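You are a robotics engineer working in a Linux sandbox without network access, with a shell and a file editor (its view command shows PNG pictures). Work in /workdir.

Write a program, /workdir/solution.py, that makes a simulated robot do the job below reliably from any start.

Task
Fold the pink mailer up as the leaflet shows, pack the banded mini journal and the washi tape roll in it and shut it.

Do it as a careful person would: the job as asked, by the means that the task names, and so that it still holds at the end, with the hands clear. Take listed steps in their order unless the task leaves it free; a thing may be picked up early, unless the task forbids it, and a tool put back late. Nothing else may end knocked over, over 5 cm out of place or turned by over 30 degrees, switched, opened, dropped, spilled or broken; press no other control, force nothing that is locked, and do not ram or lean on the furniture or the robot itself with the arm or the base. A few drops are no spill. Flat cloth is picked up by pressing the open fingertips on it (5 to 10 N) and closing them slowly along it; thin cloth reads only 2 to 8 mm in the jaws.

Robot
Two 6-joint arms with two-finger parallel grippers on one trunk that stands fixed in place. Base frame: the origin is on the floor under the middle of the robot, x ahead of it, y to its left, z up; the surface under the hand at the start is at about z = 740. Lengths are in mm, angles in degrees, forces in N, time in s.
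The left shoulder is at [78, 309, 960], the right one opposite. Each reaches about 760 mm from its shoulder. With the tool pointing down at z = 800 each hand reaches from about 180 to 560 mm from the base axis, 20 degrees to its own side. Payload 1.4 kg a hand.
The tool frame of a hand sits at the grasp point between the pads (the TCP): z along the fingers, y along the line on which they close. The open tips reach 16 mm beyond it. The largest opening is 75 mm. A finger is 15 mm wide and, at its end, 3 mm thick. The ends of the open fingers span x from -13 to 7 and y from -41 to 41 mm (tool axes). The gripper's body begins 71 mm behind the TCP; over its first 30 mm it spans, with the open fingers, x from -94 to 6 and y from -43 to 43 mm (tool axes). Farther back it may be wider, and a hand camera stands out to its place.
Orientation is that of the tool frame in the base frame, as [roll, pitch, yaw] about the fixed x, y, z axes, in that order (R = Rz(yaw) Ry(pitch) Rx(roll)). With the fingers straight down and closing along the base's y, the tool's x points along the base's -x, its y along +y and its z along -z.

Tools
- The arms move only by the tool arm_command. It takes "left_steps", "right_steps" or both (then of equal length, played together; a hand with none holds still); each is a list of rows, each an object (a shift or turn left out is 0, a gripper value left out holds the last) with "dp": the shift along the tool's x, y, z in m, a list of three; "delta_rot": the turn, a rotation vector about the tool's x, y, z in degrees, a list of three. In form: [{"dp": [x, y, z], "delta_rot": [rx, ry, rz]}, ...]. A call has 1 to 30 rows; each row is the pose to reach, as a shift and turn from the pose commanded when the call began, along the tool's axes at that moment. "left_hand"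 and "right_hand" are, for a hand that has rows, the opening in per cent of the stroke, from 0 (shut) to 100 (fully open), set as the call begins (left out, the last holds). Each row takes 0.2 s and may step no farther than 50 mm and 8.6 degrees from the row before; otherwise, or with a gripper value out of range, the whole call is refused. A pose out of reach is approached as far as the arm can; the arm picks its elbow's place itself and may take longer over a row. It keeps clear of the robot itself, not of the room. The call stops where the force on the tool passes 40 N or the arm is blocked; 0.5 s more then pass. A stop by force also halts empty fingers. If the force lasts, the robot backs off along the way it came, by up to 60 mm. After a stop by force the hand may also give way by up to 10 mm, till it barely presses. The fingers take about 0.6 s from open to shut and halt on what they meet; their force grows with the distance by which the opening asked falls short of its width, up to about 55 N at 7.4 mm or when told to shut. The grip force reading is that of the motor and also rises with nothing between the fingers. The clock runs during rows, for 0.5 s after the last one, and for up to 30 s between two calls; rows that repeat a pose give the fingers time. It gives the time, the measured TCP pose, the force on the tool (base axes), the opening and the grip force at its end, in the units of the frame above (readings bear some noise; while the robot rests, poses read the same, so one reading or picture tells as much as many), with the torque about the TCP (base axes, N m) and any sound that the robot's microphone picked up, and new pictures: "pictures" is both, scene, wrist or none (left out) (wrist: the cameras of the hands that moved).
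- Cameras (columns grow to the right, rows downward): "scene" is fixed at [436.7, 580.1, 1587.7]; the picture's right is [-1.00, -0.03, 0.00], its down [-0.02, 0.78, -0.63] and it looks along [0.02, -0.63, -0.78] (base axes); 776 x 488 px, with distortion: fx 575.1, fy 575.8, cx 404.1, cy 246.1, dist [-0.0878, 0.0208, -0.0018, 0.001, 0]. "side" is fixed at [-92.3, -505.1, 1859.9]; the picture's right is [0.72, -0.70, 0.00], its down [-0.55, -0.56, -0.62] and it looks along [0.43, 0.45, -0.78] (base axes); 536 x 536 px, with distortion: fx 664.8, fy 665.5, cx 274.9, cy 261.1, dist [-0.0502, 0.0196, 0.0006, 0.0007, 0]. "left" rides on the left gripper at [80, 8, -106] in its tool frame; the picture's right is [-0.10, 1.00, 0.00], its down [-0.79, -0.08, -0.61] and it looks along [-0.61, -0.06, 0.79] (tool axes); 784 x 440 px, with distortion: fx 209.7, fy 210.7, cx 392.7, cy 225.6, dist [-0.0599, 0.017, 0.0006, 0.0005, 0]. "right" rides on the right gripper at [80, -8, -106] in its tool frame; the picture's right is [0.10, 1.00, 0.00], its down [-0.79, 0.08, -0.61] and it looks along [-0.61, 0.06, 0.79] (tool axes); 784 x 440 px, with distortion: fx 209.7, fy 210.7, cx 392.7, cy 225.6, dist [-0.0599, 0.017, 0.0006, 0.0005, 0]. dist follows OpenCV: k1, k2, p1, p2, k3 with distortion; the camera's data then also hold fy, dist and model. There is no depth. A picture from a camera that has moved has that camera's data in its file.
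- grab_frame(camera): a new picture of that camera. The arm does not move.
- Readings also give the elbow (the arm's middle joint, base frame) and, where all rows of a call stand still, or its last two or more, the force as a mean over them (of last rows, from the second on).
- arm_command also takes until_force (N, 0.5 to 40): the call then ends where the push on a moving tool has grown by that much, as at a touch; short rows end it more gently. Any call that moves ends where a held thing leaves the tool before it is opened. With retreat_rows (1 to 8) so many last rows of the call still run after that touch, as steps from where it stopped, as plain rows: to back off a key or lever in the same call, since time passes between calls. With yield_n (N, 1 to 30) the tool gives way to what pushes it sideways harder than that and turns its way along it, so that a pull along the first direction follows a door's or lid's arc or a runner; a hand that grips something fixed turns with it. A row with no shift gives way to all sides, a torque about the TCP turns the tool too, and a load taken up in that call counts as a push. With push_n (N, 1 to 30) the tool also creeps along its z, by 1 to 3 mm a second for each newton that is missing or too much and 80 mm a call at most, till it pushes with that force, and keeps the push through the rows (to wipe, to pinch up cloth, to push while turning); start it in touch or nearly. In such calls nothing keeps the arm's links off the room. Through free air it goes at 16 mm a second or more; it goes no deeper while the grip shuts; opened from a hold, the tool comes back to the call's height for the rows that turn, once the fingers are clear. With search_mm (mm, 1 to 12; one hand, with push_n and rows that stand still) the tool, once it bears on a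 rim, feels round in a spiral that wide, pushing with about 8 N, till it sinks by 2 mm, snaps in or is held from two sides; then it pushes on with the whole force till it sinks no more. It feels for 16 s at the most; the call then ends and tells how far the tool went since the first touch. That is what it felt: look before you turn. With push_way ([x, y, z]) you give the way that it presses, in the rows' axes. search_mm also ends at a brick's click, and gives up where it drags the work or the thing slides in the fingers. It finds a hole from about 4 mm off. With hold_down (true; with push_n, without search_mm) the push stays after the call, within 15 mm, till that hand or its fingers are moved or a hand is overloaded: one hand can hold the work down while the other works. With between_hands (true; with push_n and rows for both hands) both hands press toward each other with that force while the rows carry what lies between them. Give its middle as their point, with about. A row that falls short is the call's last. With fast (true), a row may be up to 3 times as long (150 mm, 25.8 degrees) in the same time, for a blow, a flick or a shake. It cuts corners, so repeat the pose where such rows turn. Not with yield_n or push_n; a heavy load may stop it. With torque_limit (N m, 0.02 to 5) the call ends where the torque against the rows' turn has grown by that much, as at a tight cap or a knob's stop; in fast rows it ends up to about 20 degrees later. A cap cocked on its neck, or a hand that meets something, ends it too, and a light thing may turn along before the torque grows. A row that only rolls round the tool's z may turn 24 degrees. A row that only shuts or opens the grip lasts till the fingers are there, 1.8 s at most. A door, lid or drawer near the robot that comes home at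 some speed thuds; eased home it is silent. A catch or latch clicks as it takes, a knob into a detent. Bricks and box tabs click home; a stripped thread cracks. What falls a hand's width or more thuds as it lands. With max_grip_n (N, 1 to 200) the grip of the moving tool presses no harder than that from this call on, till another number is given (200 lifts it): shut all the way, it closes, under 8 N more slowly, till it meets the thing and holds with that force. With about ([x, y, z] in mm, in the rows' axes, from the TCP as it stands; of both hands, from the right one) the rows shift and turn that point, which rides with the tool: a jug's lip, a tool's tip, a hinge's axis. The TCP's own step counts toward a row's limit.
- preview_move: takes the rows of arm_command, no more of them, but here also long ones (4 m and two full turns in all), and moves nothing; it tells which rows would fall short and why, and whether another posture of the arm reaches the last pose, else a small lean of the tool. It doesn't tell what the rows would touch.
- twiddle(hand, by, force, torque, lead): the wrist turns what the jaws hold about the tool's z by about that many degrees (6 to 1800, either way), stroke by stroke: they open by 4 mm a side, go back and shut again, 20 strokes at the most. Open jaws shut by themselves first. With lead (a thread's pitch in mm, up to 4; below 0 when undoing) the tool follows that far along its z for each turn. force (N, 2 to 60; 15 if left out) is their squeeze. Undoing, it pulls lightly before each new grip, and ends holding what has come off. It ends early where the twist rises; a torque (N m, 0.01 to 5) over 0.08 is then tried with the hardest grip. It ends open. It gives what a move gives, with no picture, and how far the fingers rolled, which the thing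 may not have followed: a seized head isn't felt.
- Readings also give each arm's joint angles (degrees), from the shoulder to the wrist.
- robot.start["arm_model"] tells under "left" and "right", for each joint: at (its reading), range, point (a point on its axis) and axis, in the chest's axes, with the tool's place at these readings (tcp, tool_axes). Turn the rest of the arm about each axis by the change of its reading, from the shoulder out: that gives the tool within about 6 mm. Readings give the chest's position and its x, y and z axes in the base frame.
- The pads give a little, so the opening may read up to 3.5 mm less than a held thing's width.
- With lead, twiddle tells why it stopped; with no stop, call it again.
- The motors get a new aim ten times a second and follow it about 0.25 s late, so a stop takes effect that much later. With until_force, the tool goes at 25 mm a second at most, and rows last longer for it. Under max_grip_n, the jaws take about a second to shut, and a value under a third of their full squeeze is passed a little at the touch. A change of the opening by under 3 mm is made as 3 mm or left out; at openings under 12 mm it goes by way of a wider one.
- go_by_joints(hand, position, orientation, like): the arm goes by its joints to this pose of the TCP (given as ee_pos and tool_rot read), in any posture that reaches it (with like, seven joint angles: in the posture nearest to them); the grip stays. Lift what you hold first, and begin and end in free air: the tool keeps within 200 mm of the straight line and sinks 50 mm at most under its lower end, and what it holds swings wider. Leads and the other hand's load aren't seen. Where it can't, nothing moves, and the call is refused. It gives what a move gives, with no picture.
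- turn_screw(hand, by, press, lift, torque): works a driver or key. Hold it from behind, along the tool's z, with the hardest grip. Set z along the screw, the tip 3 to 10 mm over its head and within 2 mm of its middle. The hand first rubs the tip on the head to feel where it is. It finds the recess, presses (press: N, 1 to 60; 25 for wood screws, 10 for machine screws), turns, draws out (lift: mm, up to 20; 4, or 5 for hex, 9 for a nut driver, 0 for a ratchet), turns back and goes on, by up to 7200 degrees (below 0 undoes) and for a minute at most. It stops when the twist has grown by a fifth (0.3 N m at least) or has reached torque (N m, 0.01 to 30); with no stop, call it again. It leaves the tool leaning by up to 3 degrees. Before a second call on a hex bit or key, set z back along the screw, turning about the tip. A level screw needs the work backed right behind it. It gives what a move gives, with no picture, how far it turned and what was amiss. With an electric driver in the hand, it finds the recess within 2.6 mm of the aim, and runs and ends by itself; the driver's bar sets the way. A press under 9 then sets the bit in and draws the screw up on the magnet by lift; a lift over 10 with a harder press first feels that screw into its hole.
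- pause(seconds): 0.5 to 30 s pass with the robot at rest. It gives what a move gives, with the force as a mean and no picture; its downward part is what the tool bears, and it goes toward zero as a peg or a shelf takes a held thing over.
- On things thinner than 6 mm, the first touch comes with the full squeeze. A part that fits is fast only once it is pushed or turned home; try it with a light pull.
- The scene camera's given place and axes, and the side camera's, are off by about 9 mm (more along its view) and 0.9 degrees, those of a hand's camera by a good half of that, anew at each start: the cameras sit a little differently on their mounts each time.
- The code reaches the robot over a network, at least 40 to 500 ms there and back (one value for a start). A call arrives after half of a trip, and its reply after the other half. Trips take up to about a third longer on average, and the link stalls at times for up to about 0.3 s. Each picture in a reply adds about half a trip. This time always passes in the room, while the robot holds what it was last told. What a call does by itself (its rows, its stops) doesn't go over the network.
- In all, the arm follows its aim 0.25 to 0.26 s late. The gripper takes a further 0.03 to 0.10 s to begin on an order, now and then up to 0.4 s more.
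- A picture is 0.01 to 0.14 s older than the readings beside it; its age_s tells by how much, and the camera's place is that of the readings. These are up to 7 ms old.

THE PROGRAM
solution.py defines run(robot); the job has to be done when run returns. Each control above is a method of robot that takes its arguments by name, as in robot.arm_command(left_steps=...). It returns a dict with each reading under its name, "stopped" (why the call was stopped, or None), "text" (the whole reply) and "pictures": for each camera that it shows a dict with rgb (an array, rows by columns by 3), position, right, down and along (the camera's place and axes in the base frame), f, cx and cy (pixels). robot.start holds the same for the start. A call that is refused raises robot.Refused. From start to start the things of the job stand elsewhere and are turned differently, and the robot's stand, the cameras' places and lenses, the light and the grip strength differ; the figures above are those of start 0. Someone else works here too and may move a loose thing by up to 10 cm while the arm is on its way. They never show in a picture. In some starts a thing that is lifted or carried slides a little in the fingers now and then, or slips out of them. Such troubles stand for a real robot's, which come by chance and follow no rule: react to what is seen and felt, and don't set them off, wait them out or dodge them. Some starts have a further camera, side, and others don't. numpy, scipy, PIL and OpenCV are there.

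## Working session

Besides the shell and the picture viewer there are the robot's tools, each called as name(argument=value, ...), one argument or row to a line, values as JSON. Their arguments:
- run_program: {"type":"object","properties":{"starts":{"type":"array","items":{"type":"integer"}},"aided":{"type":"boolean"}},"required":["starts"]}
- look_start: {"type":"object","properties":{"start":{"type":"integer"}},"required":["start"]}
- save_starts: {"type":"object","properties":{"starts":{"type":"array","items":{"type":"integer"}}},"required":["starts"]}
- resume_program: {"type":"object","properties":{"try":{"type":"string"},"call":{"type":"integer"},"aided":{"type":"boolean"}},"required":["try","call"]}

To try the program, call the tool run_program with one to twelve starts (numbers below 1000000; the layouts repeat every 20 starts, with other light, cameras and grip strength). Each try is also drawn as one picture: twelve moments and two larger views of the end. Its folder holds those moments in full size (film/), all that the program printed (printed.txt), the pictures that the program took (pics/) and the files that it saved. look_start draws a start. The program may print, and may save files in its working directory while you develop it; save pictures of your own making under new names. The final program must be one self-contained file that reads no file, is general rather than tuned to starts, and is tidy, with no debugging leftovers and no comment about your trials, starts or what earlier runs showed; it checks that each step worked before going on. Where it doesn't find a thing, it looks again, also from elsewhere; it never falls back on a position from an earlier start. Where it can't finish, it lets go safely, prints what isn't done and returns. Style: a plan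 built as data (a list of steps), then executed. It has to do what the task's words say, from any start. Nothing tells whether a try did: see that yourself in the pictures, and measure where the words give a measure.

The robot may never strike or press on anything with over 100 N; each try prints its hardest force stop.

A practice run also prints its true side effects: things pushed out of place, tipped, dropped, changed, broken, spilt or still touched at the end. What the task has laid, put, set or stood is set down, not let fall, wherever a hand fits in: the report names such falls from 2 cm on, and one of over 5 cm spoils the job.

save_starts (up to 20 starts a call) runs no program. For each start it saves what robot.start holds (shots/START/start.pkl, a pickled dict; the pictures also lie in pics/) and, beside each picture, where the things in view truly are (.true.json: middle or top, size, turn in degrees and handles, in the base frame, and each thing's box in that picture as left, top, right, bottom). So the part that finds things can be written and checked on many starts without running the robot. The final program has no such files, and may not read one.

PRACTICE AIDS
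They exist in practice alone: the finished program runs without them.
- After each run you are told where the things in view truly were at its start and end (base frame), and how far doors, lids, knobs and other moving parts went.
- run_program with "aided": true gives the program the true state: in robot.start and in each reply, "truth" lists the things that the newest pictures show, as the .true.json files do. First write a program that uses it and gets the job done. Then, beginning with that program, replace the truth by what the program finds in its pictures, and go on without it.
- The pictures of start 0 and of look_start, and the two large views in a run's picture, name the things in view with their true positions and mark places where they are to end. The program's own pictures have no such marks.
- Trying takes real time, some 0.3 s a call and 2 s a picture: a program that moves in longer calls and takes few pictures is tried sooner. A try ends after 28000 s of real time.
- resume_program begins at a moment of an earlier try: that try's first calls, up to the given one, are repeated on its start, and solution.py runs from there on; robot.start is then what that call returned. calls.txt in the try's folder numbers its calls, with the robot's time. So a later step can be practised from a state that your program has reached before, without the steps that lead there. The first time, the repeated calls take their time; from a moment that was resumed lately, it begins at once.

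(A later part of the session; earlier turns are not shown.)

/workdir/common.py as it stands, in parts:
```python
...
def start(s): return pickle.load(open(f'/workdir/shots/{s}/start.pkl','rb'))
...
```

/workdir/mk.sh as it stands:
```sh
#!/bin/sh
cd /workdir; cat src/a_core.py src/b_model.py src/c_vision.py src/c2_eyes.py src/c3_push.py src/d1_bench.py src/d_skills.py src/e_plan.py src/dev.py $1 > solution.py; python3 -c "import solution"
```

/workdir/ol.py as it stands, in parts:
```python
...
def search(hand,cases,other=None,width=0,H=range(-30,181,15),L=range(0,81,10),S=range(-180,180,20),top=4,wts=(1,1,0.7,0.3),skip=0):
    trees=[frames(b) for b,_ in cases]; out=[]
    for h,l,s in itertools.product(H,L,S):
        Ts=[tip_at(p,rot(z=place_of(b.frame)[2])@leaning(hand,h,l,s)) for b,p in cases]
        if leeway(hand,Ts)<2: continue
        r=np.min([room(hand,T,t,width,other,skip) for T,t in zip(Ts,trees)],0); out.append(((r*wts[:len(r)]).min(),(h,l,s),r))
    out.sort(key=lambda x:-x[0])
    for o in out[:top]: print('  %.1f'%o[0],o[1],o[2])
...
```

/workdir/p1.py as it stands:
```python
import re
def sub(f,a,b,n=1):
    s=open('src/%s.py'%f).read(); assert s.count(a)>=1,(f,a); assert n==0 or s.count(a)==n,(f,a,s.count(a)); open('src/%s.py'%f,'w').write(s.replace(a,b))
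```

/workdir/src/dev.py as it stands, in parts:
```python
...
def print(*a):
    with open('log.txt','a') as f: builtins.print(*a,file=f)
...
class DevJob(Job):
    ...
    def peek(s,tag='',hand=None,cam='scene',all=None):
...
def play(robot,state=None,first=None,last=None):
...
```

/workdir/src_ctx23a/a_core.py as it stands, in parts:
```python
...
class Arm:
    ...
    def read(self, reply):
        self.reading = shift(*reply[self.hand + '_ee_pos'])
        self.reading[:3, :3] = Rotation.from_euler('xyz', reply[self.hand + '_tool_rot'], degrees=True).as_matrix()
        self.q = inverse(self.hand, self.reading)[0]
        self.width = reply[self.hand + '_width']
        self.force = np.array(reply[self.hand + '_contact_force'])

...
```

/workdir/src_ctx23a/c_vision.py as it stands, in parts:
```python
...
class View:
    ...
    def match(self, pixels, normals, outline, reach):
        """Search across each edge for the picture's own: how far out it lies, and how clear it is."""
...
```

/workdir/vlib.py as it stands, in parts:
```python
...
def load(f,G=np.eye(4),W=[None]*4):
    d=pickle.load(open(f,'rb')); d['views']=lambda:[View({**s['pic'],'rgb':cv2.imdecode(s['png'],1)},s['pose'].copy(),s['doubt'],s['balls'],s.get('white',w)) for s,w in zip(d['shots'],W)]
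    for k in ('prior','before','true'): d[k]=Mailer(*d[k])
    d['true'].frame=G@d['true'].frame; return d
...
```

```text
truly, at the end (base frame, mm): pink mailer lid middle [395.0, 93.0, 797.0], turned to 91.5 degrees (shut 90.0, open 0.0); pink mailer right wall top middle [395.0, 8.0, 800.0], turned to 89.7 degrees (shut 90.0, open 0.0); pink mailer front wall middle [343.0, 93.0, 770.0], turned to 89.3 degrees (shut 90.0, open 0.0); pink mailer tuck flap middle [346.0, 93.0, 769.0], turned to 88.1 degrees (shut 90.0, open 0.0); pink mailer right lid wing middle [396.0, 16.0, 776.0], turned to 90.1 degrees (shut 90.0, open 0.0); pink mailer right front ear middle [366.0, 8.0, 769.0], turned to 89.4 degrees (shut 90.0, open 0.0); pink mailer right inner wall middle [395.0, 12.0, 771.0], turned to 89.6 degrees (shut 90.0, open 0.0); pink mailer right outer wall middle [395.0, 5.0, 771.0], turned to 89.5 degrees (shut 90.0, open 0.0); pink mailer back wall middle [446.0, 93.0, 771.0], turned to 91.2 degrees (shut 90.0, open 0.0); pink mailer left wall top middle [395.0, 178.0, 799.0], turned to 94.5 degrees (shut 90.0, open 0.0); pink mailer left lid wing middle [396.0, 170.0, 776.0], turned to 89.0 degrees (shut 90.0, open 0.0); pink mailer left inner wall middle [395.0, 174.0, 771.0], turned to 84.8 degrees (shut 90.0, open 0.0); pink mailer left outer wall middle [395.0, 182.0, 771.0], turned to 89.5 degrees (shut 90.0, open 0.0); order board middle [552.0, -103.0, 742.0], turned 62.0 degrees; mailer leaflet middle [640.0, 365.0, 873.0], turned -56.0 degrees
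truly, parts that move: pink mailer left lid wing turns from 90 (shut) to 0 (open) degrees: 0 at the start, -0.3 to 149.1 on the way, 89 at the end; pink mailer tuck flap turns from 90 (shut) to 0 (open) degrees: -0 at the start, -1 to 128.8 on the way, 88.1 at the end; pink mailer left back ear turns from 90 (shut) to 0 (open) degrees: 0 at the start, -20.1 to 145.7 on the way, 89.6 at the end; pink mailer lid turns from 90 (shut) to 0 (open) degrees: -0 at the start, -11.7 to 91.5 on the way, 91.5 at the end; pink mailer left inner wall turns from 90 (shut) to 0 (open) degrees: -0 at the start, -0 to 111.3 on the way, 84.8 at the end; pink mailer left wall top turns from 90 (shut) to 0 (open) degrees: -0 at the start, -0.1 to 99.1 on the way, 94.5 at the end; pink mailer back wall turns from 90 (shut) to 0 (open) degrees: -0 at the start, -1.4 to 91.3 on the way, 91.2 at the end; pink mailer left outer wall turns from 90 (shut) to 0 (open) degrees: -0 at the start, -2.9 to 90.4 on the way, 89.5 at the end
The mailer is folded, packed and shut.

start 211: the program ran to its end; ended at 1048 s after 717 calls; force stops 0; side effects: none; picture: runs/151_start211/film.png
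truly, at the start (base frame, mm): pink mailer middle [382.0, 48.0, 741.0], turned -107.0 degrees; banded mini journal middle [411.0, -214.0, 752.0], turned -72.0 degrees; pink mailer inside top [386.0, 47.0, 743.0], turned -107.0 degrees; washi tape roll middle [319.0, -238.0, 752.0], turned 104.0 degrees; order board middle [373.0, -224.0, 742.0], turned -76.0 degrees; pink mailer right inner wall middle [330.0, -126.0, 741.0], turned to -0.0 degrees (shut 90.0, open 0.0); pink mailer right wall top middle [339.0, -96.0, 741.0], turned to -0.0 degrees (shut 90.0, open 0.0); pink mailer right back ear middle [427.0, -78.0, 741.0], turned to 0.0 degrees (shut 90.0, open 0.0); pink mailer right outer wall middle [348.0, -65.0, 741.0], turned to -0.0 degrees (shut 90.0, open 0.0); pink mailer right lid wing middle [507.0, -92.0, 741.0], turned to 0.0 degrees (shut 90.0, open 0.0); pink mailer right front ear middle [275.0, -32.0, 741.0], turned to -0.0 degrees (shut 90.0, open 0.0); pink mailer back wall middle [459.0, 25.0, 741.0], turned to -0.0 degrees (shut 90.0, open 0.0); pink mailer lid middle [535.0, 2.0, 741.0], turned to -0.0 degrees (shut 90.0, open 0.0); pink mailer left inner wall middle [434.0, 221.0, 741.0], turned to -0.0 degrees (shut 90.0, open 0.0); pink mailer front wall middle [305.0, 71.0, 741.0], turned to 0.0 degrees (shut 90.0, open 0.0); pink mailer tuck flap middle [607.0, -20.0, 741.0], turned to -0.0 degrees (shut 90.0, open 0.0)
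truly, at the end (base frame, mm): pink mailer lid middle [395.0, 90.0, 797.0], turned to 91.5 degrees (shut 90.0, open 0.0); pink mailer right wall top middle [397.0, 5.0, 800.0], turned to 86.2 degrees (shut 90.0, open 0.0); pink mailer front wall middle [343.0, 89.0, 770.0], turned to 89.3 degrees (shut 90.0, open 0.0); pink mailer tuck flap middle [346.0, 89.0, 769.0], turned to 88.0 degrees (shut 90.0, open 0.0); pink mailer right lid wing middle [398.0, 15.0, 776.0], turned to 94.1 degrees (shut 90.0, open 0.0); pink mailer right front ear middle [368.0, 4.0, 769.0], turned to 89.4 degrees (shut 90.0, open 0.0); pink mailer right inner wall middle [397.0, 9.0, 772.0], turned to 93.1 degrees (shut 90.0, open 0.0); pink mailer right outer wall middle [397.0, 2.0, 771.0], turned to 89.5 degrees (shut 90.0, open 0.0); pink mailer left wall top middle [392.0, 175.0, 799.0], turned to 94.0 degrees (shut 90.0, open 0.0); pink mailer back wall middle [445.0, 92.0, 771.0], turned to 91.2 degrees (shut 90.0, open 0.0); pink mailer left lid wing middle [394.0, 168.0, 776.0], turned to 88.9 degrees (shut 90.0, open 0.0); pink mailer left inner wall middle [392.0, 172.0, 771.0], turned to 85.3 degrees (shut 90.0, open 0.0); pink mailer left outer wall middle [392.0, 179.0, 771.0], turned to 89.5 degrees (shut 90.0, open 0.0); order board middle [373.0, -224.0, 742.0], turned -76.0 degrees; mailer leaflet middle [757.0, 105.0, 873.0], turned -87.0 degrees
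truly, parts that move: pink mailer right inner wall turns from 90 (shut) to 0 (open) degrees: -0 at the start, -0 to 111.3 on the way, 93.1 at the end; pink mailer right wall top turns from 90 (shut) to 0 (open) degrees: -0 at the start, -0 to 95.2 on the way, 86.2 at the end; pink mailer right back ear turns from 90 (shut) to 0 (open) degrees: 0 at the start, -19.1 to 142.4 on the way, 89.4 at the end; pink mailer right outer wall turns from 90 (shut) to 0 (open) degrees: -0 at the start, -0.1 to 90.4 on the way, 89.5 at the end; pink mailer right lid wing turns from 90 (shut) to 0 (open) degrees: 0 at the start, -1.6 to 157.3 on the way, 94.1 at the end; pink mailer right front ear turns from 90 (shut) to 0 (open) degrees: -0 at the start, -17.4 to 137.4 on the way, 89.4 at the end; pink mailer back wall turns from 90 (shut) to 0 (open) degrees: -0 at the start, -1.3 to 91.3 on the way, 91.2 at the end; pink mailer lid turns from 90 (shut) to 0 (open) degrees: -0 at the start, -11.8 to 91.5 on the way, 91.5 at the end
The mailer is folded, packed and shut.
```

```bash
cd /workdir && cp solution.py solution_151.py && mkdir -p src_151 && cp src/* src_151/; grep -n '#dev' src/d_skills.py src/a_core.py src/d1_bench.py src/e_plan.py | grep -v 'peek\|print(' | cut -c1-170; ls runs/151_start203 | head; head -3 runs/151_start203/calls.txt | cut -c1-200; grep -c . runs/151_start203/calls.txt; grep -i -n 'stop\|block\|reach' runs/151_start203/calls.txt | cut -c1-200 | head -5
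```

```text
src/a_core.py:336:                TRACE.append((hand, self.robot.n, [inverse(hand, r[0])[0] for r in part[first:first + 30]], self[hand].q, self[hand].push, self[hand].mi
src/d1_bench.py:151:            else:  #dev
src/e_plan.py:74:                job.mark('regrouped')  #dev
src/e_plan.py:78:            job.step = waiting[0].title  #dev
src/e_plan.py:80:            job.mark(waiting[0].title)  #dev
src/e_plan.py:84:            job.mark('TROUBLE ' + waiting[0].title); job.troubles.append(waiting[0].title)  #dev
calls.txt
film
film.png
pics
printed.txt
solution.py
1 0.1 s grab_frame
2 0.3 s grab_frame
3 0.4 s grab_frame
763
```

View /workdir/runs/151_start204/film.png

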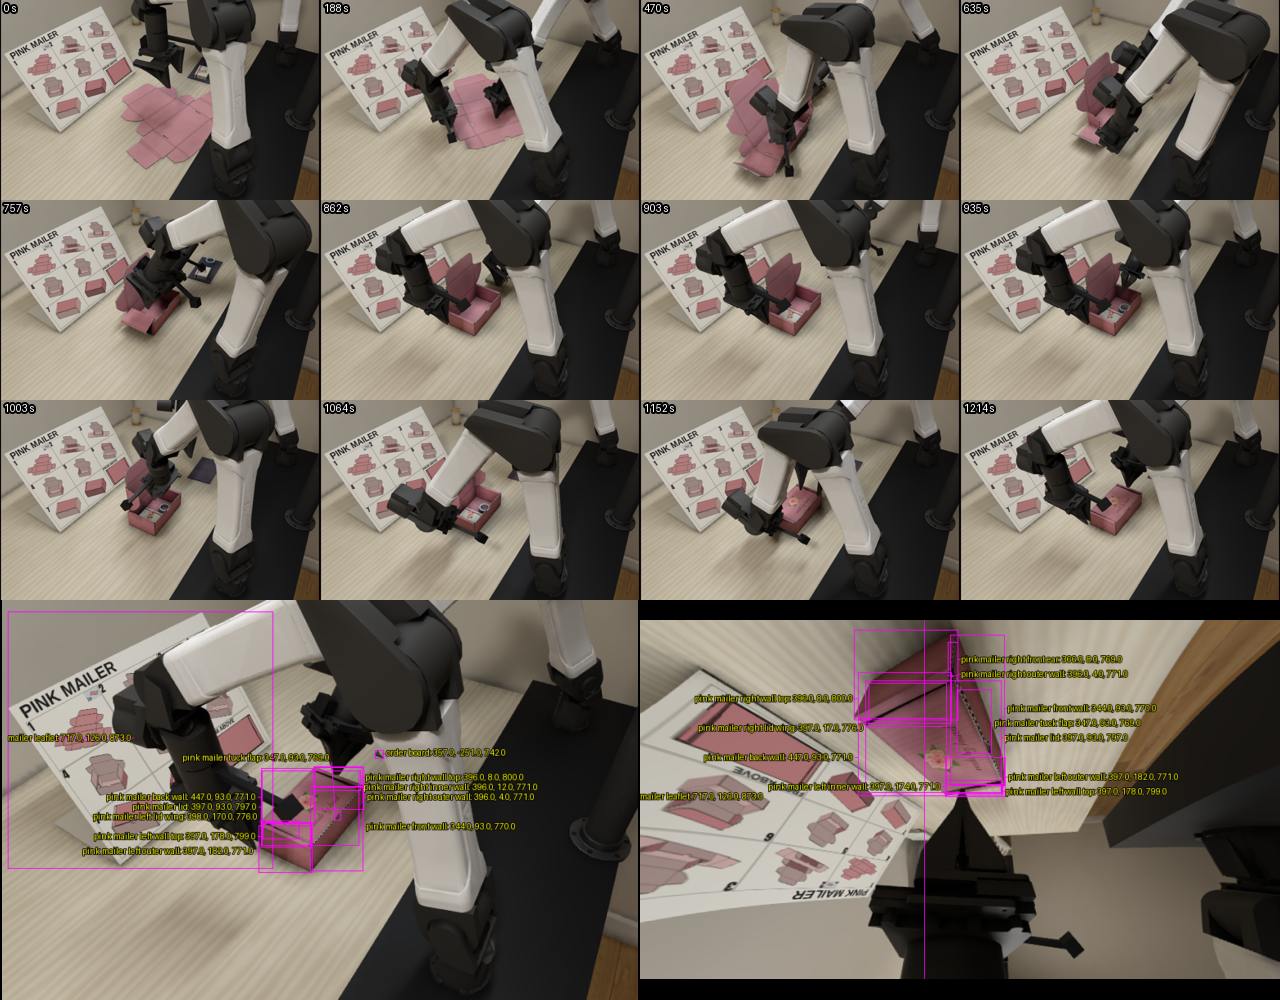

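```bash
cd /workdir && for s in 200 203 205 206; do echo $s $(grep go_by runs/151_start$s/calls.txt | awk '{printf "%s(%d) ",$1,$2}'); done; for s in 96 95; do echo $s $(grep go_by runs/150_start$s/calls.txt | awk '{printf "%s(%d) ",$1,$2}'); grep 'STOP\|reach' runs/150_start$s/log.txt | cut -c1-120; done; grep -n "def break_top" -A12 src/d_skills.py | grep '#dev' | cut -c1-150; sed -n '/MARK.*rfe/,/MARK.*scoop2/p' runs/150_start96/log.txt | cut -c1-130
```

```text
200 5(5) 7(10) 250(466) 251(467) 475(848) 476(849) 486(867) 487(868) 545(959) 546(960) 607(1053) 608(1055) 612(1062) 613(1063)
203 5(4) 7(6) 256(404) 257(405) 355(536) 356(537) 366(552) 367(553) 503(734) 504(735)
205 5(6) 7(11) 272(566) 273(567) 503(1002) 504(1003) 562(1104) 563(1105)
206 5(4) 7(8) 500(777) 501(778) 511(795) 512(796) 573(876) 574(877) 576(880) 577(881)
96 5(3) 7(7) 480(736) 481(737)
479 STOP stopped in row 6 (left hand): the held thing left the tool; the comman
95 5(5) 7(9) 348(606) 349(607) 485(821) 486(822)
347 STOP stopped in row 4 (right hand): the held thing left the tool; the comma
484 STOP stopped in row 5 (left hand): the held thing left the tool; the comman
323-            self.peek('break %d' % rows[-1][0], hand)  #dev
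329-        self.peek('top', hand)  #dev
MARK 210 front t=326 [376 215 -89   1   0   0] front=85 back=67 lfe=-5 lbe=-9 lt=50 li=6 rfe=-2 rbe=-6
  216 look 3 rbe lt=47(52)  
  221 look 3 rw   
  223 pinned | err [0.7 3.6 1.9] F [-2.8 -0.4 18.1] w 0.0
  228 look 4 rw off [ 0 -2 -1  0  0  0]  
  231 ear 85 | err [  1.4   0.8 -10. ] F [ 2.  -0.  -1.1] w 0.0
  232 ear 110 | err [ 0.9  0.6 -3.9] F [ 2.4 -1.4 -0.6] w 0.0
  233 ear 136 | err [-5.6  3.  13.4] F [ 2.6 -1.6  0.7] w 0.0
  234 ear 146 | err [2.  2.7 0.2] F [ 3.6 -3.5  2.8] w 0.0
  240 look 3 rw   
MARK 240 rbe t=376 [377 214 -89   0   0   0] front=78 back=69 lfe=-7 lbe=-8 lt=49 li=9 rfe=-3 rbe=87
  245 look 1 lbe   
  250 ear 85 | err [-3.   0.   3.9] F [ 4.  -3.5  1.8] w 0.0
  251 ear 110 | err [-0.8 -0.4  1. ] F [ 3.6 -1.9 -0.5] w 0.0
  252 ear 127 | err [-0.7 -2.3 -0.6] F [ 3.3 -1.6  1.2] w 0.0
  253 ear 137 | err [ 0.9 -1.2 -1.3] F [ 3.8 -2.8  1.7] w 0.0
  259 look 2 front   
MARK 259 rfe t=410 [377 214 -89   0   0   0] front=78 back=69 lfe=-8 lbe=-8 lt=49 li=10 rfe=84 rbe=87 rw=-2
  264 look 2 front   
  268 scoop | err [ 4.4 -1.  -9.4] F [ 5.   3.1 -1.3] w 45.2
  269 scoop | err [ 5.9 -0.9 -7.6] F [ 9.5 -1.4  1.1] w 44.9
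  270 scoop | err [-4.8 -1.5  2.2] F [ 5.6 -1.2  1. ] w 44.7
  275 look 7 ri rt=4(8) ri=20(7)  
  281 scoop | err [-18.6   0.7   8.6] F [-1.8  1.6 -0.5] w 44.4
  282 scoop | err [-6.7  0.2  4.5] F [-1.2  1.9 -1.1] w 44.4
  286 bitten | err [-1.7  0.3 -1.1] F [-3.1  0.5 -0.5] w 2.0
  287 break 26 | err [-2.5 -1.2 -2.6] F [-3.7  1.9  2.2] w 2.0
  288 break 40 | err [-0.2 -0.6 -5.2] F [8.6 0.9 0.5] w 2.0
  289 break 64 | err [ 4.  -1.1 -5.2] F [12.8 -0.7  1.6] w 2.0
  290 break 94 | err [ 6.7 -1.4 -7.7] F [16.4 -4.5  1.7] w 2.3
  291 top | err [ 5.3 -1.2 -7.4] F [11.6 -0.8  0.1] w 2.3
  293 lifted | err [-7.6 -0.7  1.7] F [ 4.8 -1.1 -2.9] w 2.0
  299 look 2 front rt=37(46) ri=16(9)  
MARK 299 scoop2 t=467 [377 213 -89   0   0   0] front=78 back=69 lfe=-7 lbe=-7 lt=47 li=11 rfe=83 rbe=86 rw=-2 ro=25 rt=46 ri=9
MARK 313 stand t=491 [377 213 -89   0   0   0] front=78 back=69 lfe=-7 lbe=-7 lt=47 li=12 rfe=85 rbe=88 ro=50 rt=46 ri=10
  319 look 3 rfe rt=38(46) ri=17(11)  
  327 look 3 lw rt=38(46) ri=17(11)  
  331 front | err [-1.6 -1.8  2.6] F [-2.5 -0.2  0.1] w 0.0
  338 look 4 rbe rt=38(45) ri=17(10) off [ 2 -1  0  0  0  0]  
  341 up | err [0.2 0.5 2.7] F [ 3.2 -0.8  1.4] w 57.4
  345 over | err [ 1.2 -1.   6. ] F [ 3.3 -2.3  5.3] w 25.8
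  347 w22 | err [-4.8  2.3  2.3] F [-0.4  1.1  2.9] w 22.9
  pinch 5 8.7 33.1
  pinch 11 11.3 2.4
  pinch 8 9.3 7.9
  350 shut | err [1.2 2.7 2.1] F [-0.6  0.4  2.5] w 9.3
351 !! heard: click
  351 slid | err [0.8 1.1 4.9] F [-0.3  0.2 13.1] w 9.3
  353 open | err [ 2.3 -0.4 -6.4] F [0.7 0.2 0.2] w 26.4
  358 look 3 rbe rt=80(93) ri=99(86) off [-1 -2 -1  0  0  0]  
  361 pressed | err [-0.4 -1.9 -0.2] F [-1.1 -1.  16.4] w 2.6
  367 look 3 lbe   
MARK 367 roll t=574 [378 196 -88   0   0  -1] front=89 back=87 lid=11 lfe=-6 lbe=-8 lt=45 li=13 rfe=90 rbe=90 rw=3 ro=90 rt=93 ri=
  route lack 0 [-4.5 89.1 41.5 38.2] [ 80.8 144.5 145.1 185.5]
  373 look 4 back   
  381 look 3 rbe li=10(14)  
  386 look 3 lfe li=10(15) off [ 1 -2 -1  0  0  0]  
  389 pinned | err [-6.5  0.3  2. ] F [ 2.  -0.2 17.7] w 0.0
  392 leant | err [ 0.8 -1.3 -0.9] F [-0.5 -2.5  0.9] w 0.0
  397 look 3 front li=10(15) off [ 0 -2 -1  0  0  0]  
  401 look 4 lw lw=-0(-5)  
MARK 401 lean t=610 [403  94 -88   0   0  -1] front=86 back=87 lfe=-6 lbe=-5 lw=-5 lt=44 li=15 rfe=90 rbe=90 ro=90 rt=93 ri=86
  406 look 5 li lt=47(42) off [ 1  0 -2  0  0  0]  
  408 ear 85 | err [ 1.3  0.4 -1. ] F [-1.6  2.2 -1.2] w 0.0
  409 ear 110 | err [ 1.5 -0.3  0.4] F [-1.7  1.5 -0.4] w 0.0
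  410 ear 136 | err [-0.6  1.8  3. ] F [-1.3  2.3  2.3] w 0.0
  411 ear 146 | err [-0.3  2.1  3.4] F [-0.8 -1.   1.4] w 0.0
  417 look 3 ro lt=47(43) li=10(15) off [ 1 -1 -2  0  0 -1]  
MARK 417 lbe t=642 [403  94 -88   0   0  -1] front=86 back=90 lid=-3 lfe=-6 lbe=86 lt=43 li=15 rfe=90 rbe=90 ro=90 rt=93 ri=86
  422 look 3 front li=10(15) off [ 0 -2 -1  0  0  0]  
  425 ear 85 | err [0.9 0.4 2.7] F [-0.  -1.   0.6] w 0.0
  426 ear 110 | err [ 3.4 -1.1  1. ] F [-1.1 -1.   1. ] w 0.0
  427 ear 132 | err [ 0.7 -0.3 -0.2] F [-0.1 -1.7  0.1] w 0.0
  428 ear 142 | err [-1.8 -0.  -0.1] F [ 1.6 -1.6  0.3] w 0.0
  434 look 3 ro li=10(15) off [ 1 -1 -2  0  0  0]  
MARK 434 lfe t=678 [403  94 -88   0   0  -1] front=86 back=89 lfe=83 lbe=86 lt=44 li=15 rfe=90 rbe=90 ro=90 rt=93 ri=86
  439 look 3 ro li=10(15) off [ 0 -2 -1  0  0 -1]  
  441 in | err [-0.8  2.1  1.7] F [-0.9 -0.5  1.3] w 29.9
  442 bitten | err [0.3 1.3 1.1] F [ 0.8 -1.2  0.6] w 2.0
  443 lifted | err [1.1 1.  1.2] F [-3.4  0.1 -0.7] w 2.0
  449 look 4 li off [ 1 -1 -2  0  0  0]  
MARK 449 lift t=692 [403  95 -88   0   0  -1] front=86 back=89 lfe=86 lbe=87 lo=17 lt=46 li=10 rfe=90 rbe=90 ro=90 rt=93 ri=86
  458 stood | err [ 0.6 -1.1 -0.5] F [-0.7 -0.1 -0.4] w 0.0
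  463 look 4 front off [ 1 -1 -2  0  0 -1]  
MARK 463 stand2 t=716 [403  95 -88   0   0  -1] front=87 back=89 lfe=86 lbe=87 lo=47 lt=47 li=10 rfe=90 rbe=90 ro=90 rt=93 ri=86
  route lack 0 [  4.6   1.7  66.  109.8] [ 47.   41.5  69.3 131.6]
  468 look 3 front   
  473 up | err [1.4 0.5 1.4] F [0.8 0.6 2.2] w 57.4
  477 over | err [0.9 2.2 2.4] F [-1.4 -1.6  3.1] w 27.0
479 STOP stopped in row 6 (left hand): the held thing left the tool; the comman
  agreed left True [-0.2  0.1 -0.1 -0.   0.1  0.1] None
  agreed right True [ 2.  -1.1  0.2  0.1 -0.2 -0.1] None
  483 w22 | err [2.5 5.4 0.1] F [ 1.   1.6 -0.3] w 22.3
  pinch 5 8.7 38.6
  pinch 11 11.3 3.3
  pinch 8 9.0 13.1
  486 shut | err [-1.5  3.3 -0.8] F [-0.4  0.9 -0.6] w 9.0
487 !! heard: click
  487 slid | err [-2.6  2.8  3.6] F [-0.2 -1.5 14.5] w 9.3
  489 open | err [-0.9 -2.  -2.3] F [ 1.1  0.2 -0.8] w 26.1
  494 look 3 ro lt=80(93) li=100(86) off [ 1 -1 -2  0  0  0]  
  499 pressed | err [0.2 0.3 0.1] F [ 1.   0.5 16.1] w 2.6
  505 look 3 back off [ 1 -1 -2  0  0  0]  
MARK 505 roll2 t=763 [403  96 -90   0   0   0] front=88 back=89 lfe=90 lbe=90 lo=90 lt=93 li=86 rfe=90 rbe=90 ro=90 rt=93 ri=86
  packed? tape 0
  spot tape 2.27 [352.  -62.4   1.5]
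  hover 1.96 [353.2 -63.2  -1.5]
  gripped tape 41.2
  535 look 3 back   
  540 down | err [0.2 0.4 1.2] F [-0.7  0.2  1. ] w 41.2
  packed? tape 324
  550 look 3 ro   
MARK 550 pack1 t=809 [401  93 -90   0   0  -2] front=88 back=89 lfe=90 lbe=90 lo=90 lt=93 li=86 rfe=90 rbe=90 ro=90 rt=93 ri=86
  packed? journal 384
  spot journal 2.47 [ 410.5 -136.7 -137.5]
  hover 2.37 [ 413.  -139.7 -140.5]
  gripped journal 52.2
  577 look 3 ro off [ 0 -2 -2  0  0 -1]  
  583 down | err [-0.   0.5  1.1] F [ 0.2  0.5 -0.3] w 52.2
  packed? journal 2876
  593 look 3 rw off [ 0 -2 -1  0  0  0]  
MARK 593 pack2 t=849 [402  94 -90   0   0  -1] front=88 back=90 lfe=90 lbe=90 lo=90 lt=93 li=86 rfe=90 rbe=90 ro=90 rt=93 ri=86
  599 look 4 rw off [-1 -2 -1  0  0  0]  
  602 pinned | err [-2.7  0.1  2.3] F [ 1.7 -1.5 17.1] w 0.0
  607 look 3 lid off [ 1 -2 -1  0  0  0]  
  610 wing 0 | err [ 0.1 -5.1 -2.6] F [-1.5  9.3 -0.1] w 0.0
  611 wing 20 | err [ 1.5  3.  -1.3] F [-0.7  4.3  0. ] w 0.0
  612 wing 40 | err [ 0.4  2.3 -1.1] F [-1.5  4.8  0.2] w 0.0
  613 wing 55 | err [0.7 0.  0.3] F [-2.3  3.8 -0.4] w 0.0
  614 wing 70 | err [-1.1 -0.5 -0.2] F [-2.2  2.8 -0.6] w 0.0
  615 wing 88 | err [ 0.  -0.4  1.8] F [-3.4  1.5 -0.8] w 0.0
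  616 wing 110 | err [-0.5  1.7  1.3] F [-3.1  0.5  1.9] w 0.0
  617 wing 135 | err [0.1 1.7 2.3] F [-1.7  1.1 -0.3] w 0.0
  618 wing 148 | err [-0.7  3.1  3.3] F [-2.9  2.  -1.7] w 0.0
  619 wing 158 | err [-1.1  0.8  1.4] F [-2.3 -4.4  2.4] w 0.0
  625 look 2 rw   
MARK 625 wing1 t=905 [401  95 -90   0   0  -1] front=89 back=90 lid=-2 lfe=90 lbe=90 lw=88 lo=90 lt=93 li=86 rfe=90 rbe=90 ro=90 r
  631 look 3 rw off [ 0 -2 -1  0  0  0]  
  637 look 3 front off [-1 -2 -1  0  0  0]  
  639 pinned | err [-1.2  1.6  2. ] F [-0.2 -0.5 17. ] w 0.0
  644 look 3 lw off [ 1 -2 -1  0  0  0]  
  647 wing 0 | err [-0.8 -4.6 -6.7] F [ 0.9  6.2 -1. ] w 0.0
  648 wing 20 | err [ 0.4  3.4 -3.2] F [ 0.7  6.7 -2.3] w 0.0
  649 wing 40 | err [0.7 3.6 1.2] F [ 0.3  6.3 -2. ] w 0.0
  650 wing 55 | err [-0.2 -3.1 -0.5] F [ 2.3  2.2 -0.1] w 0.0
  651 wing 70 | err [-0.4  0.   1.8] F [ 0.3  5.  -1.7] w 0.0
  652 wing 88 | err [-1.4 -0.7  1.4] F [ 0.9  0.9 -0.5] w 0.0
  653 wing 110 | err [0.6 1.6 3.8] F [ 1.9 -0.2  1.5] w 0.0
  654 wing 135 | err [0.8 2.3 1.4] F [ 2.1 -0.4  2.7] w 0.0
  655 wing 148 | err [1.9 2.2 1.6] F [ 2.2 -2.1  0.6] w 0.0
  656 wing 158 | err [2.2 1.2 0.1] F [ 3.3 -2.9  0.5] w 0.0
  662 look 3 ro off [ 0 -3 -1  0  0  0]  
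MARK 662 wing2 t=973 [402  94 -90   0   0  -1] front=90 back=90 lid=-2 lfe=90 lbe=90 lw=88 lo=90 lt=93 li=86 rfe=90 rbe=90 rw=92 r
  668 look 4 rw off [ 1 -2 -1  0  0  0]  
  673 look 3 ro off [ 0 -2 -1  0  0  0]  
  676 pinned | err [-1.  -0.9  1.8] F [-0.4 -1.2  3.7] w 10.4
  677 pinned | err [ 1.3 -0.7  1.3] F [-3.2 -1.9 14.3] w 11.0
  682 look 4 rt off [ 0 -1 -2  0  0  0]  
  684 in | err [ 0.9 -2.6 -0.4] F [ 4.5 -5.7 -1.2] w 40.0
  685 bitten | err [ 0.5 -3.7 -0.6] F [0.  0.8 2.1] w 2.0
  686 tuck | err [ 2.   8.  -1.1] F [-0.4  1.1  2.4] w 2.0
  687 tuck | err [ 1.3  4.5 -0.5] F [-0.9  1.2 -0.3] w 2.0
  688 tuck | err [ 0.6  2.3 -0.8] F [ 3.2 -1.4  2. ] w 2.0
  689 tuck 80 | err [-1.2  3.1  2.9] F [ 2.3 -2.8  5.1] w 2.9
  690 tuck 84 | err [-0.5  0.4 -1.6] F [ 0.2 -0.8  4.1] w 8.7
  691 tuck 90 | err [ 0.4 -1.  -7.3] F [-0.2 -0.7  5.3] w 15.9
  692 tuck 98 | err [ 0.8 -1.1 -6.3] F [-0.9 -1.3  5.3] w 26.4
  693 tuck 122 | err [  2.8  -6.5 -17.7] F [-0.1 -1.8  2.3] w 26.1
  693 bent | err [  2.8  -6.5 -17.7] F [-0.1 -1.8  2.3] w 26.1
  699 look 3 back off [ 0 -2 -2  0  0  0]  
MARK 699 bend t=1023 [403  92 -89   0   0  -1] front=89 back=89 lid=2 flap=63 lfe=90 lbe=90 lw=88 lo=90 lt=93 li=86 rfe=90 rbe=90 
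  704 look 5 back off [-1 -3 -3  0  0  0]  
  706 tuck (0, 72) | err [ 5.3 -0.7 -7.3] F [-3.1  7.3  2.7] w 44.1
  707 tuck (8, 84) | err [ 3.9 -1.3 -8.8] F [ 2.5 -2.8  1.2] w 47.0
  708 tuck (10, 96) | err [ 4.   3.8 -5.8] F [0.  0.6 2.9] w 47.3
  709 tuck (14, 106) | err [ 3.2 -1.7 -2.6] F [ 2.  -3.6  1.9] w 43.2
  710 tuck (22, 114) | err [2.3 1.6 1.7] F [1.2 2.3 4. ] w 40.6
  711 tuck (33, 119) | err [ 2.   1.  -0.2] F [0.5 2.1 3. ] w 37.7
  712 tuck (44, 120) | err [ 1.7  1.  -0.1] F [0.4 1.1 4.5] w 37.7
  713 tuck (54, 120) | err [ 1.6  1.4 -1.1] F [0.8 0.4 4.3] w 37.7
  714 tuck (62, 120) | err [1.6 1.5 0.4] F [ 0.6 -0.5  4.6] w 37.7
  715 tuck (70, 119) | err [1.8 2.5 1.8] F [ 1.2 -0.6  3.7] w 37.7
  716 down 71 | err [1.2 4.2 0.9] F [-2.4  3.7 -0.2] w 44.1
  717 down 75 | err [ 0.5 10.2  4.6] F [2.2 1.4 3.6] w 56.5
  718 down 84 | err [ 1.7 -3.4 -5.3] F [-0.6 -1.1  1.3] w 62.6
  719 down | err [ 2.4 -3.2  1.4] F [ 0.4 -0.8  9.9] w 62.6
  721 shut | err [ 0.2 -1.2 -4.6] F [-0.5 -0.5 -1.4] w 62.6
  725 look 5 flap off [-2 -2 -2  0  0  0]  
MARK 725 shut t=1073 [403  90 -90   0   0  -1] front=90 back=93 lid=88 flap=90 lfe=90 lbe=90 lw=88 lo=90 lt=93 li=86 rfe=90 rbe=90
  733 look 2 ro   
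  736 pinned | err [-1.4  0.3 -1.7] F [-0.6  0.8 12.3] w 0.0
  proud -1.8
  742 look 2 flap off [ 0 -2 -1  0  0  0]  
MARK 742 press t=1112 [402  90 -90   0   0  -1] front=89 back=93 lid=90 flap=90 lfe=90 lbe=90 lw=88 lo=90 lt=93 li=86 rfe=90 rbe=9
  747 look 2 flap   
MARK 747 end t=1134 [402  90 -90   0   0  -1] front=89 back=93 lid=90 flap=90 lfe=90 lbe=90 lw=88 lo=90 lt=93 li=86 rfe=90 rbe=90 
```

```bash
cd /workdir && grep -hn '#dev' src/d_skills.py src/a_core.py src/d1_bench.py src/c*.py src/b_model.py | grep ';\| = \|self.go\|rig\.\(wait\|settle\|learn\)' | sed 's/  */ /g' | cut -c1-150; for s in 200 203 205; do echo; grep -B7 -A1 'go_by' runs/151_start$s/calls.txt | awk '$1>200 && $1<300 {printf "%s:%s:%s ",$1,$2,substr($4,1,4)}'; done; echo; sed -n 286,294p runs/150_start96/calls.txt | awk '{printf "%s:%s:%s ",$1,$2,substr($4,1,4)}'; ls runs/151_start203/pics | sed -n 100,102p
```

```text
90: self.miss = misses(x)[36:] #dev

243:454.9:arm_ 244:456.0:arm_ 245:457.6:arm_ 246:459.1:arm_ 247:461.1:arm_ 248:462.8:arm_ 249:465.2:arm_ 250:466.2:go_b 251:467.3:go_b 252:469.2:arm_ 
249:394.3:arm_ 250:395.6:arm_ 251:397.0:arm_ 252:398.2:arm_ 253:400.0:arm_ 254:401.4:arm_ 255:403.5:arm_ 256:404.3:go_b 257:405.1:go_b 258:406.7:arm_ 
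265:553.9:arm_ 266:555.1:arm_ 267:556.9:arm_ 268:558.3:arm_ 269:560.5:arm_ 270:562.3:arm_ 271:564.9:arm_ 272:566.2:go_b 273:567.4:go_b 274:569.6:arm_ 
286:440.6:arm_ 287:441.6:arm_ 288:443.4:arm_ 289:444.9:arm_ 290:446.5:arm_ 291:457.1:paus 292:460.1:arm_ 293:463.1:arm_ 294:464.6:arm_ 109_left.png
110_right.json
110_right.png
```

```bash
cd /workdir && cat > solution.py <<'E'
def run(robot):
    r = robot.start
    print(r.get('stopped'))
    for l in r['text'].split('\n'):
        if l.startswith('right_') and any(k in l for k in ('pos', 'force', 'joint')) or 'reach' in l: print(l[:260])
E
```

```text
(no output)
```

resume_program(
  try="151_start203",
  call=255,
)

```text
start 203: the program ran to its end; ended at 404 s after 0 calls; force stops 0; side effects: mailer right inner is still touched; picture: runs/152_start203/film.png
truly, at the start (base frame, mm): pink mailer middle [379.0, -17.0, 741.0], turned -102.0 degrees; banded mini journal middle [346.0, -327.0, 752.0], turned 100.0 degrees; pink mailer inside top [383.0, -18.0, 743.0], turned -102.0 degrees; washi tape roll middle [440.0, -317.0, 752.0], turned -84.0 degrees; pink mailer left inner wall middle [417.0, 160.0, 741.0], turned to -0.0 degrees (shut 90.0, open 0.0); order board middle [386.0, -323.0, 742.0], turned 96.0 degrees; pink mailer left wall top middle [410.0, 130.0, 741.0], turned to -0.0 degrees (shut 90.0, open 0.0); pink mailer left front ear middle [324.0, 104.0, 741.0], turned to -0.0 degrees (shut 90.0, open 0.0); pink mailer left outer wall middle [403.0, 98.0, 741.0], turned to -0.0 degrees (shut 90.0, open 0.0); pink mailer right inner wall middle [342.0, -195.0, 741.0], turned to -0.0 degrees (shut 90.0, open 0.0); pink mailer left back ear middle [479.0, 72.0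, 741.0], turned to 0.0 degrees (shut 90.0, open 0.0)
truly, at the end (base frame, mm): pink mailer middle [380.0, 197.0, 741.0], turned -86.0 degrees; banded mini journal middle [346.0, -327.0, 752.0], turned 100.0 degrees; pink mailer inside top [384.0, 197.0, 743.0], turned -86.0 degrees; washi tape roll middle [440.0, -317.0, 752.0], turned -84.0 degrees; pink mailer right inner wall middle [389.0, 57.0, 778.0], turned to 18.9 degrees (shut 90.0, open 0.0); pink mailer right front ear middle [350.0, 106.0, 773.0], turned to 79.8 degrees (shut 90.0, open 0.0); pink mailer right wall top middle [389.0, 51.0, 748.0], turned to 81.7 degrees (shut 90.0, open 0.0); pink mailer front wall middle [322.0, 194.0, 769.0], turned to 76.6 degrees (shut 90.0, open 0.0); pink mailer right outer wall middle [388.0, 80.0, 743.0], turned to 2.5 degrees (shut 90.0, open 0.0); pink mailer left outer wall middle [373.0, 315.0, 742.0], turned to 0.0 degrees (shut 90.0, open 0.0); pink mailer left front ear middle [313.0, 300.0, 768.0], turned to -8.1 degrees (shut 90.0, open 0.0); pink mailer right back ear middle [425.0, 113.0, 775.0], turned to 84.6 degrees (shut 90.0, open 0.0); pink mailer back wall middle [441.0, 201.0, 769.0], turned to 71.5 degrees (shut 90.0, open 0.0); pink mailer left back ear middle [437.0, 308.0, 767.0], turned to -7.9 degrees (shut 90.0, open 0.0); pink mailer left wall top middle [371.0, 346.0, 744.0], turned to 48.2 degrees (shut 90.0, open 0.0); pink mailer right lid wing middle [473.0, 105.0, 844.0], turned to -0.8 degrees (shut 90.0, open 0.0)
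truly, parts that move: pink mailer left inner wall turns from 90 (shut) to 0 (open) degrees: -0 at the start, -0 to 24 on the way, 7.6 at the end; pink mailer left wall top turns from 90 (shut) to 0 (open) degrees: -0 at the start, -0 to 87.6 on the way, 48.2 at the end; pink mailer left front ear turns from 90 (shut) to 0 (open) degrees: -0 at the start, -20.1 to -0 on the way, -8.1 at the end; pink mailer left outer wall turns from 90 (shut) to 0 (open) degrees: -0 at the start, -3 to 11.3 on the way, 0 at the end; pink mailer right inner wall turns from 90 (shut) to 0 (open) degrees: -0 at the start, -0 to 23.8 on the way, 18.9 at the end; pink mailer left back ear turns from 90 (shut) to 0 (open) degrees: 0 at the start, -20.5 to 0 on the way, -7.9 at the end; pink mailer front wall turns from 90 (shut) to 0 (open) degrees: 0 at the start, 0 to 143.5 on the way, 76.6 at the end; pink mailer left lid wing turns from 90 (shut) to 0 (open) degrees: 0 at the start, 0 to 0 on the way, -0 at the end
stopped in row 5 (right hand): the arm was blocked; the commanded pose is now the measured one
right_ee_pos: [360.8, 65.0, 799.9]
right_contact_force: [1.7, 0.7, 1.3]
right_finger_force: 52.2
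right_joint angles: [54.0, 57.9, 0.0, 59.3, 59.7, 110.6, 46.4]
```

```bash
cd /workdir && cp solution_151.py solution.py; python3 - <<'E'
import glob,re
for f in sorted(glob.glob('runs/1[3-5][0-9]_start*/log.txt')):
    L=open(f).read().split('\n'); last=''
    for l in L:
        m=re.match(r'MARK \d+ (\w+)',l)
        if m: last=m.group(1)
        if 'blocked' in l: print(f[5:-8],'after',last,re.sub(r'.*stopped in','',l)[:45])
E
for s in 204 205 206 200; do echo $s $(grep -A22 -B6 'go_by' runs/151_start$s/calls.txt | awk '$1>470 && $1<535 {printf "%s%s ",(substr($4,1,1)=="a"?"":$1),substr($4,1,2)}'); done
```

```text
131_start46 after   row 5 (right hand): the arm was blocked; the
137_start53 after rfe  row 9 (right hand): the arm was blocked; the
146_start78 after TROUBLE  row 7 (right hand): the arm was blocked; the
146_start99 after rfe  row 5 (right hand): the arm was blocked; the
147_start78 after TROUBLE  row 7 (right hand): the arm was blocked; the
150_start97 after wing2  row 2 (right hand): the arm was blocked (han
204 ar ar ar ar ar 476gr 477gr 478gr 479gr ar ar ar ar ar ar 486gr 487gr 488gr 489gr ar ar
205 ar ar ar ar ar ar 503go 504go ar ar ar ar ar ar 511gr 512gr 513gr 514gr ar ar ar ar ar ar 521gr 522gr 523gr 524gr ar ar
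206 ar ar ar ar ar ar 500go 501go ar ar ar ar ar ar ar ar ar 511go 512go ar ar ar ar ar ar 519gr 520gr 521gr 522gr ar ar ar ar ar ar 529gr 530gr 531gr 532gr ar ar
200 ar ar ar ar 475go 476go ar ar ar ar ar ar ar ar ar 486go 487go ar ar ar ar ar ar 494gr 495gr 496gr 497gr ar ar ar ar ar ar 504gr 505gr 506gr 507gr ar ar
```

```bash
cd /workdir && grep -l 'sprang back\|did not close on\|did not click' runs/1[3-5][0-9]_start*/log.txt | sed 's/runs.//;s/.log.txt//' | tr '\n' ' '; echo; sed -n '/MARK.*stand2/,/MARK.*TROUBLE/p' runs/150_start84/log.txt | head -22 | cut -c1-120; for b in 148 150; do echo == $b; for d in runs/${b}_start*; do sed -n '/MARK.*stand2/,/MARK.*roll2/p' $d/log.txt | awk -v d=${d#*start} '/w22/&&!a{a=1; sub(/.*err/,""); sub(/F.*w /,"w"); x=$0} /pinch 5/&&!b{b=1;p=$3} /STOP/{s++} /click/&&!c{c=$1} / shut /&&!k{k=$1} END{print d,x,"p5",p,"stops",s+0,"click",c-k}'; done; done
```

```text
136_start49 137_start53 137_start55 137_start62 140_start61 150_start84 
MARK 470 stand2 t=700 [401  96 -89   0   0   0] front=86 back=90 lid=-3 lfe=86 lbe=88 lo=48 lt=46 li=9 rfe=90 rbe=90 ro=
  475 look 3 front rt=86(93) ri=94(86) off [ 0 -1 -2  0  0  0]  
  478 up | err [ 2.1 -0.4  0.7] F [-0.5 -0.2 -0.2] w 57.2
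  482 over | err [0.9 2.  2.2] F [-3.1 -1.6  3.1] w 26.8
484 STOP stopped in row 6 (left hand): the held thing left the tool; the comman
  agreed left True [-0.1 -0.1  0.1  0.1 -0.  -0. ] None
  agreed right True [ 0.7  0.2  0.4  0.  -0.1 -0.2] None
  488 w22 | err [4.3 3.2 0.1] F [ 0.4 -1.2  0.4] w 21.8
  pinch 5 8.6 40.9
  pinch 11 11.6 4.3
  pinch 8 8.8 22.9
  491 shut | err [-0.5  2.1 -0.9] F [0.  0.5 0.6] w 8.8
  492 slid | err [0.7 0.4 3.7] F [ 0.6 -1.1 16. ] w 8.8
  pinch 12.5 12.8 0.2
495 STOP stopped in row 4 (left hand): the held thing left the tool; the comman
  agreed left True [ 0.2 -0.5  0.1 -0.1 -0.1  0. ] None
  agreed right True [ 2.1 -0.9  0.7  0.3 -0.2 -0.2] None
  pinch 9 8.4 58.4
  499 shut | err [-0.1 -1.  -2.1] F [ 0.2  2.  -0.3] w 8.4
  500 slid | err [ 1.3 -2.8  2.4] F [-0.9 -2.9 15.5] w 8.4
  502 open | err [ 4.3 -0.4  0.5] F [-1.1 -0.3 -1.7] w 26.4
  507 look 4 lfe lfe=85(90) lt=53(59) li=64(60) rt=86(93) ri=94(86) off [ 0 -1 -2  0  0  0]  
== 148
78  [ 3.5  4.9 -0. ] w22.3 p5 8.6 stops 1 click 5
81  [ 5.8  4.8 -1.4] w23.2 p5 8.7 stops 0 click 1
83  [ 5.3  4.9 -0.8] w22.7 p5 8.6 stops 0 click 1
84  [5.3 3.7 0.6] w22.0 p5 8.6 stops 2 click 9
85  [5.5 3.8 0.5] w22.0 p5 8.8 stops 1 click 3
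86  [ 4.8  4.  -0.6] w22.7 p5 8.5 stops 1 click 9
87  [ 5.7  4.4 -0.2] w22.4 p5 8.7 stops 0 click 5
88  [3.8 5.  0.3] w21.8 p5 8.7 stops 1 click 5
90  [6.  4.5 0.1] w22.6 p5 8.7 stops 0 click 1
91  [ 4.1  4.1 -0.4] w21.8 p5 8.6 stops 1 click 1
93  [3.1 5.2 0.9] w22.2 p5 8.6 stops 1 click 5
94  [4.  4.6 1.1] w21.7 p5 8.6 stops 2 click 19
== 150
20  [3.  4.1 0.1] w22.1 p5 8.6 stops 1 click 5
23  [6.  4.  0.2] w22.4 p5 8.5 stops 2 click 19
72  [ 5.3  4.5 -1. ] w20.9 p5 8.8 stops 1 click 5
80  [ 6.7  4.5 -0.9] w22.8 p5 8.4 stops 0 click 1
81  [ 4.4  4.3 -2.4] w22.6 p5 8.6 stops 1 click 21
82  [ 4.4  3.5 -0.5] w22.7 p5 8.6 stops 0 click 17
84  [4.3 3.2 0.1] w21.8 p5 8.6 stops 2 click -491
89  [ 4.   4.1 -0.8] w20.4 p5 8.7 stops 1 click 5
95  [ 4.1  4.4 -0. ] w22.0 p5 8.6 stops 1 click 1
96  [2.5 5.4 0.1] w22.3 p5 8.7 stops 1 click 1
97  [ 3.3  4.1 -1.1] w22.4 p5 8.6 stops 1 click 9
98  [3.5 5.4 1.1] w21.8 p5 8.6 stops 1 click 1
```

```bash
cd /workdir; grep -n "def seat_tab" -A26 src/d_skills.py | grep '#dev' | cut -c1-170; grep -n "def roll_over" -A32 src/d_skills.py | grep '#dev' | cut -c1-170; for s in 84 81 23 82; do grep 'MARK.*stand2' runs/150_start$s/log.txt | head -1 | cut -c1-20; done; echo right; for b in 148 150; do for d in runs/${b}_start*; do sed -n '/MARK.*stand /,/MARK.*roll /p' $d/log.txt | awk '/click/&&!c{c=$1} / shut /&&!k{k=$1} END{printf "%d ",c-k}'; done; done
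```

```text
502-                print('  pinch', width, arm.width, self.rig.reply[hand + '_finger_force'])  #dev
504-            self.peek('shut', hand, all=[hand + ' outer', hand + ' top', hand + ' inner'])  #dev
506-            self.peek('slid', hand, all=[hand + ' outer', hand + ' top', hand + ' inner'])  #dev
514-        self.peek('open', hand)  #dev
456-        self.peek('up', hand)  #dev
461-        self.peek('over', hand)  #dev
467-        self.peek('w22', hand)  #dev
MARK 470 stand2 t=70
MARK 460 stand2 t=90
MARK 446 stand2 t=68
MARK 492 stand2 t=82
right
1 1 1 5 5 1 9 5 5 1 1 17 5 5 9 28 5 9 9 5 1 1 5 1 
```

```bash
cd /workdir && python3 - <<'E'
from p1 import sub
sub('d_skills', """            self.peek('shut', hand, all=[hand + ' outer', hand + ' top', hand + ' inner'])  #dev
""", """            self.peek('shut', hand, cam='scene ' + hand, all=[hand + ' outer', hand + ' top', hand + ' inner', 'front', 'back', hand + ' front ear', hand + ' back ear'])  #dev
""")
sub('d_skills', """            self.peek('slid', hand, all=[hand + ' outer', hand + ' top', hand + ' inner'])  #dev
""", """            self.peek('slid', hand, cam='scene ' + hand, all=[hand + ' outer', hand + ' top', hand + ' inner', 'front', 'back', hand + ' front ear', hand + ' back ear'])  #dev
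""")
E
cat > e2.py <<'E'
PEEK='roll2'; CHEAT=False
def run(robot):
    import glob
    want=np.array(robot.start['left_ee_pos']+robot.start['right_ee_pos'])
    def d(f):
        s=pickle.load(open(f,'rb')); return np.linalg.norm(np.r_[s['left']['reading'][:3,3],s['right']['reading'][:3,3]]-want)
    fs=[]
    for f in glob.glob('/workdir/runs/%s_start*/log.txt'%BATCH):
        for n in re.findall(r'MARK (\d+) %s '%FROM,open(f).read()): fs.append(f[:-7]+'st_%s.pkl'%n)
    f=min(fs,key=d); run_,n=re.search(r'runs/(.*)/st_(\d+)',f).groups()
    play(robot,(run_,int(n)),FIRST,LAST)
BATCH,FROM,FIRST,LAST='150','stand2','roll2','roll2'
E
./mk.sh e2.py; python3 -c "import solution"
```

```text
(no output)
```

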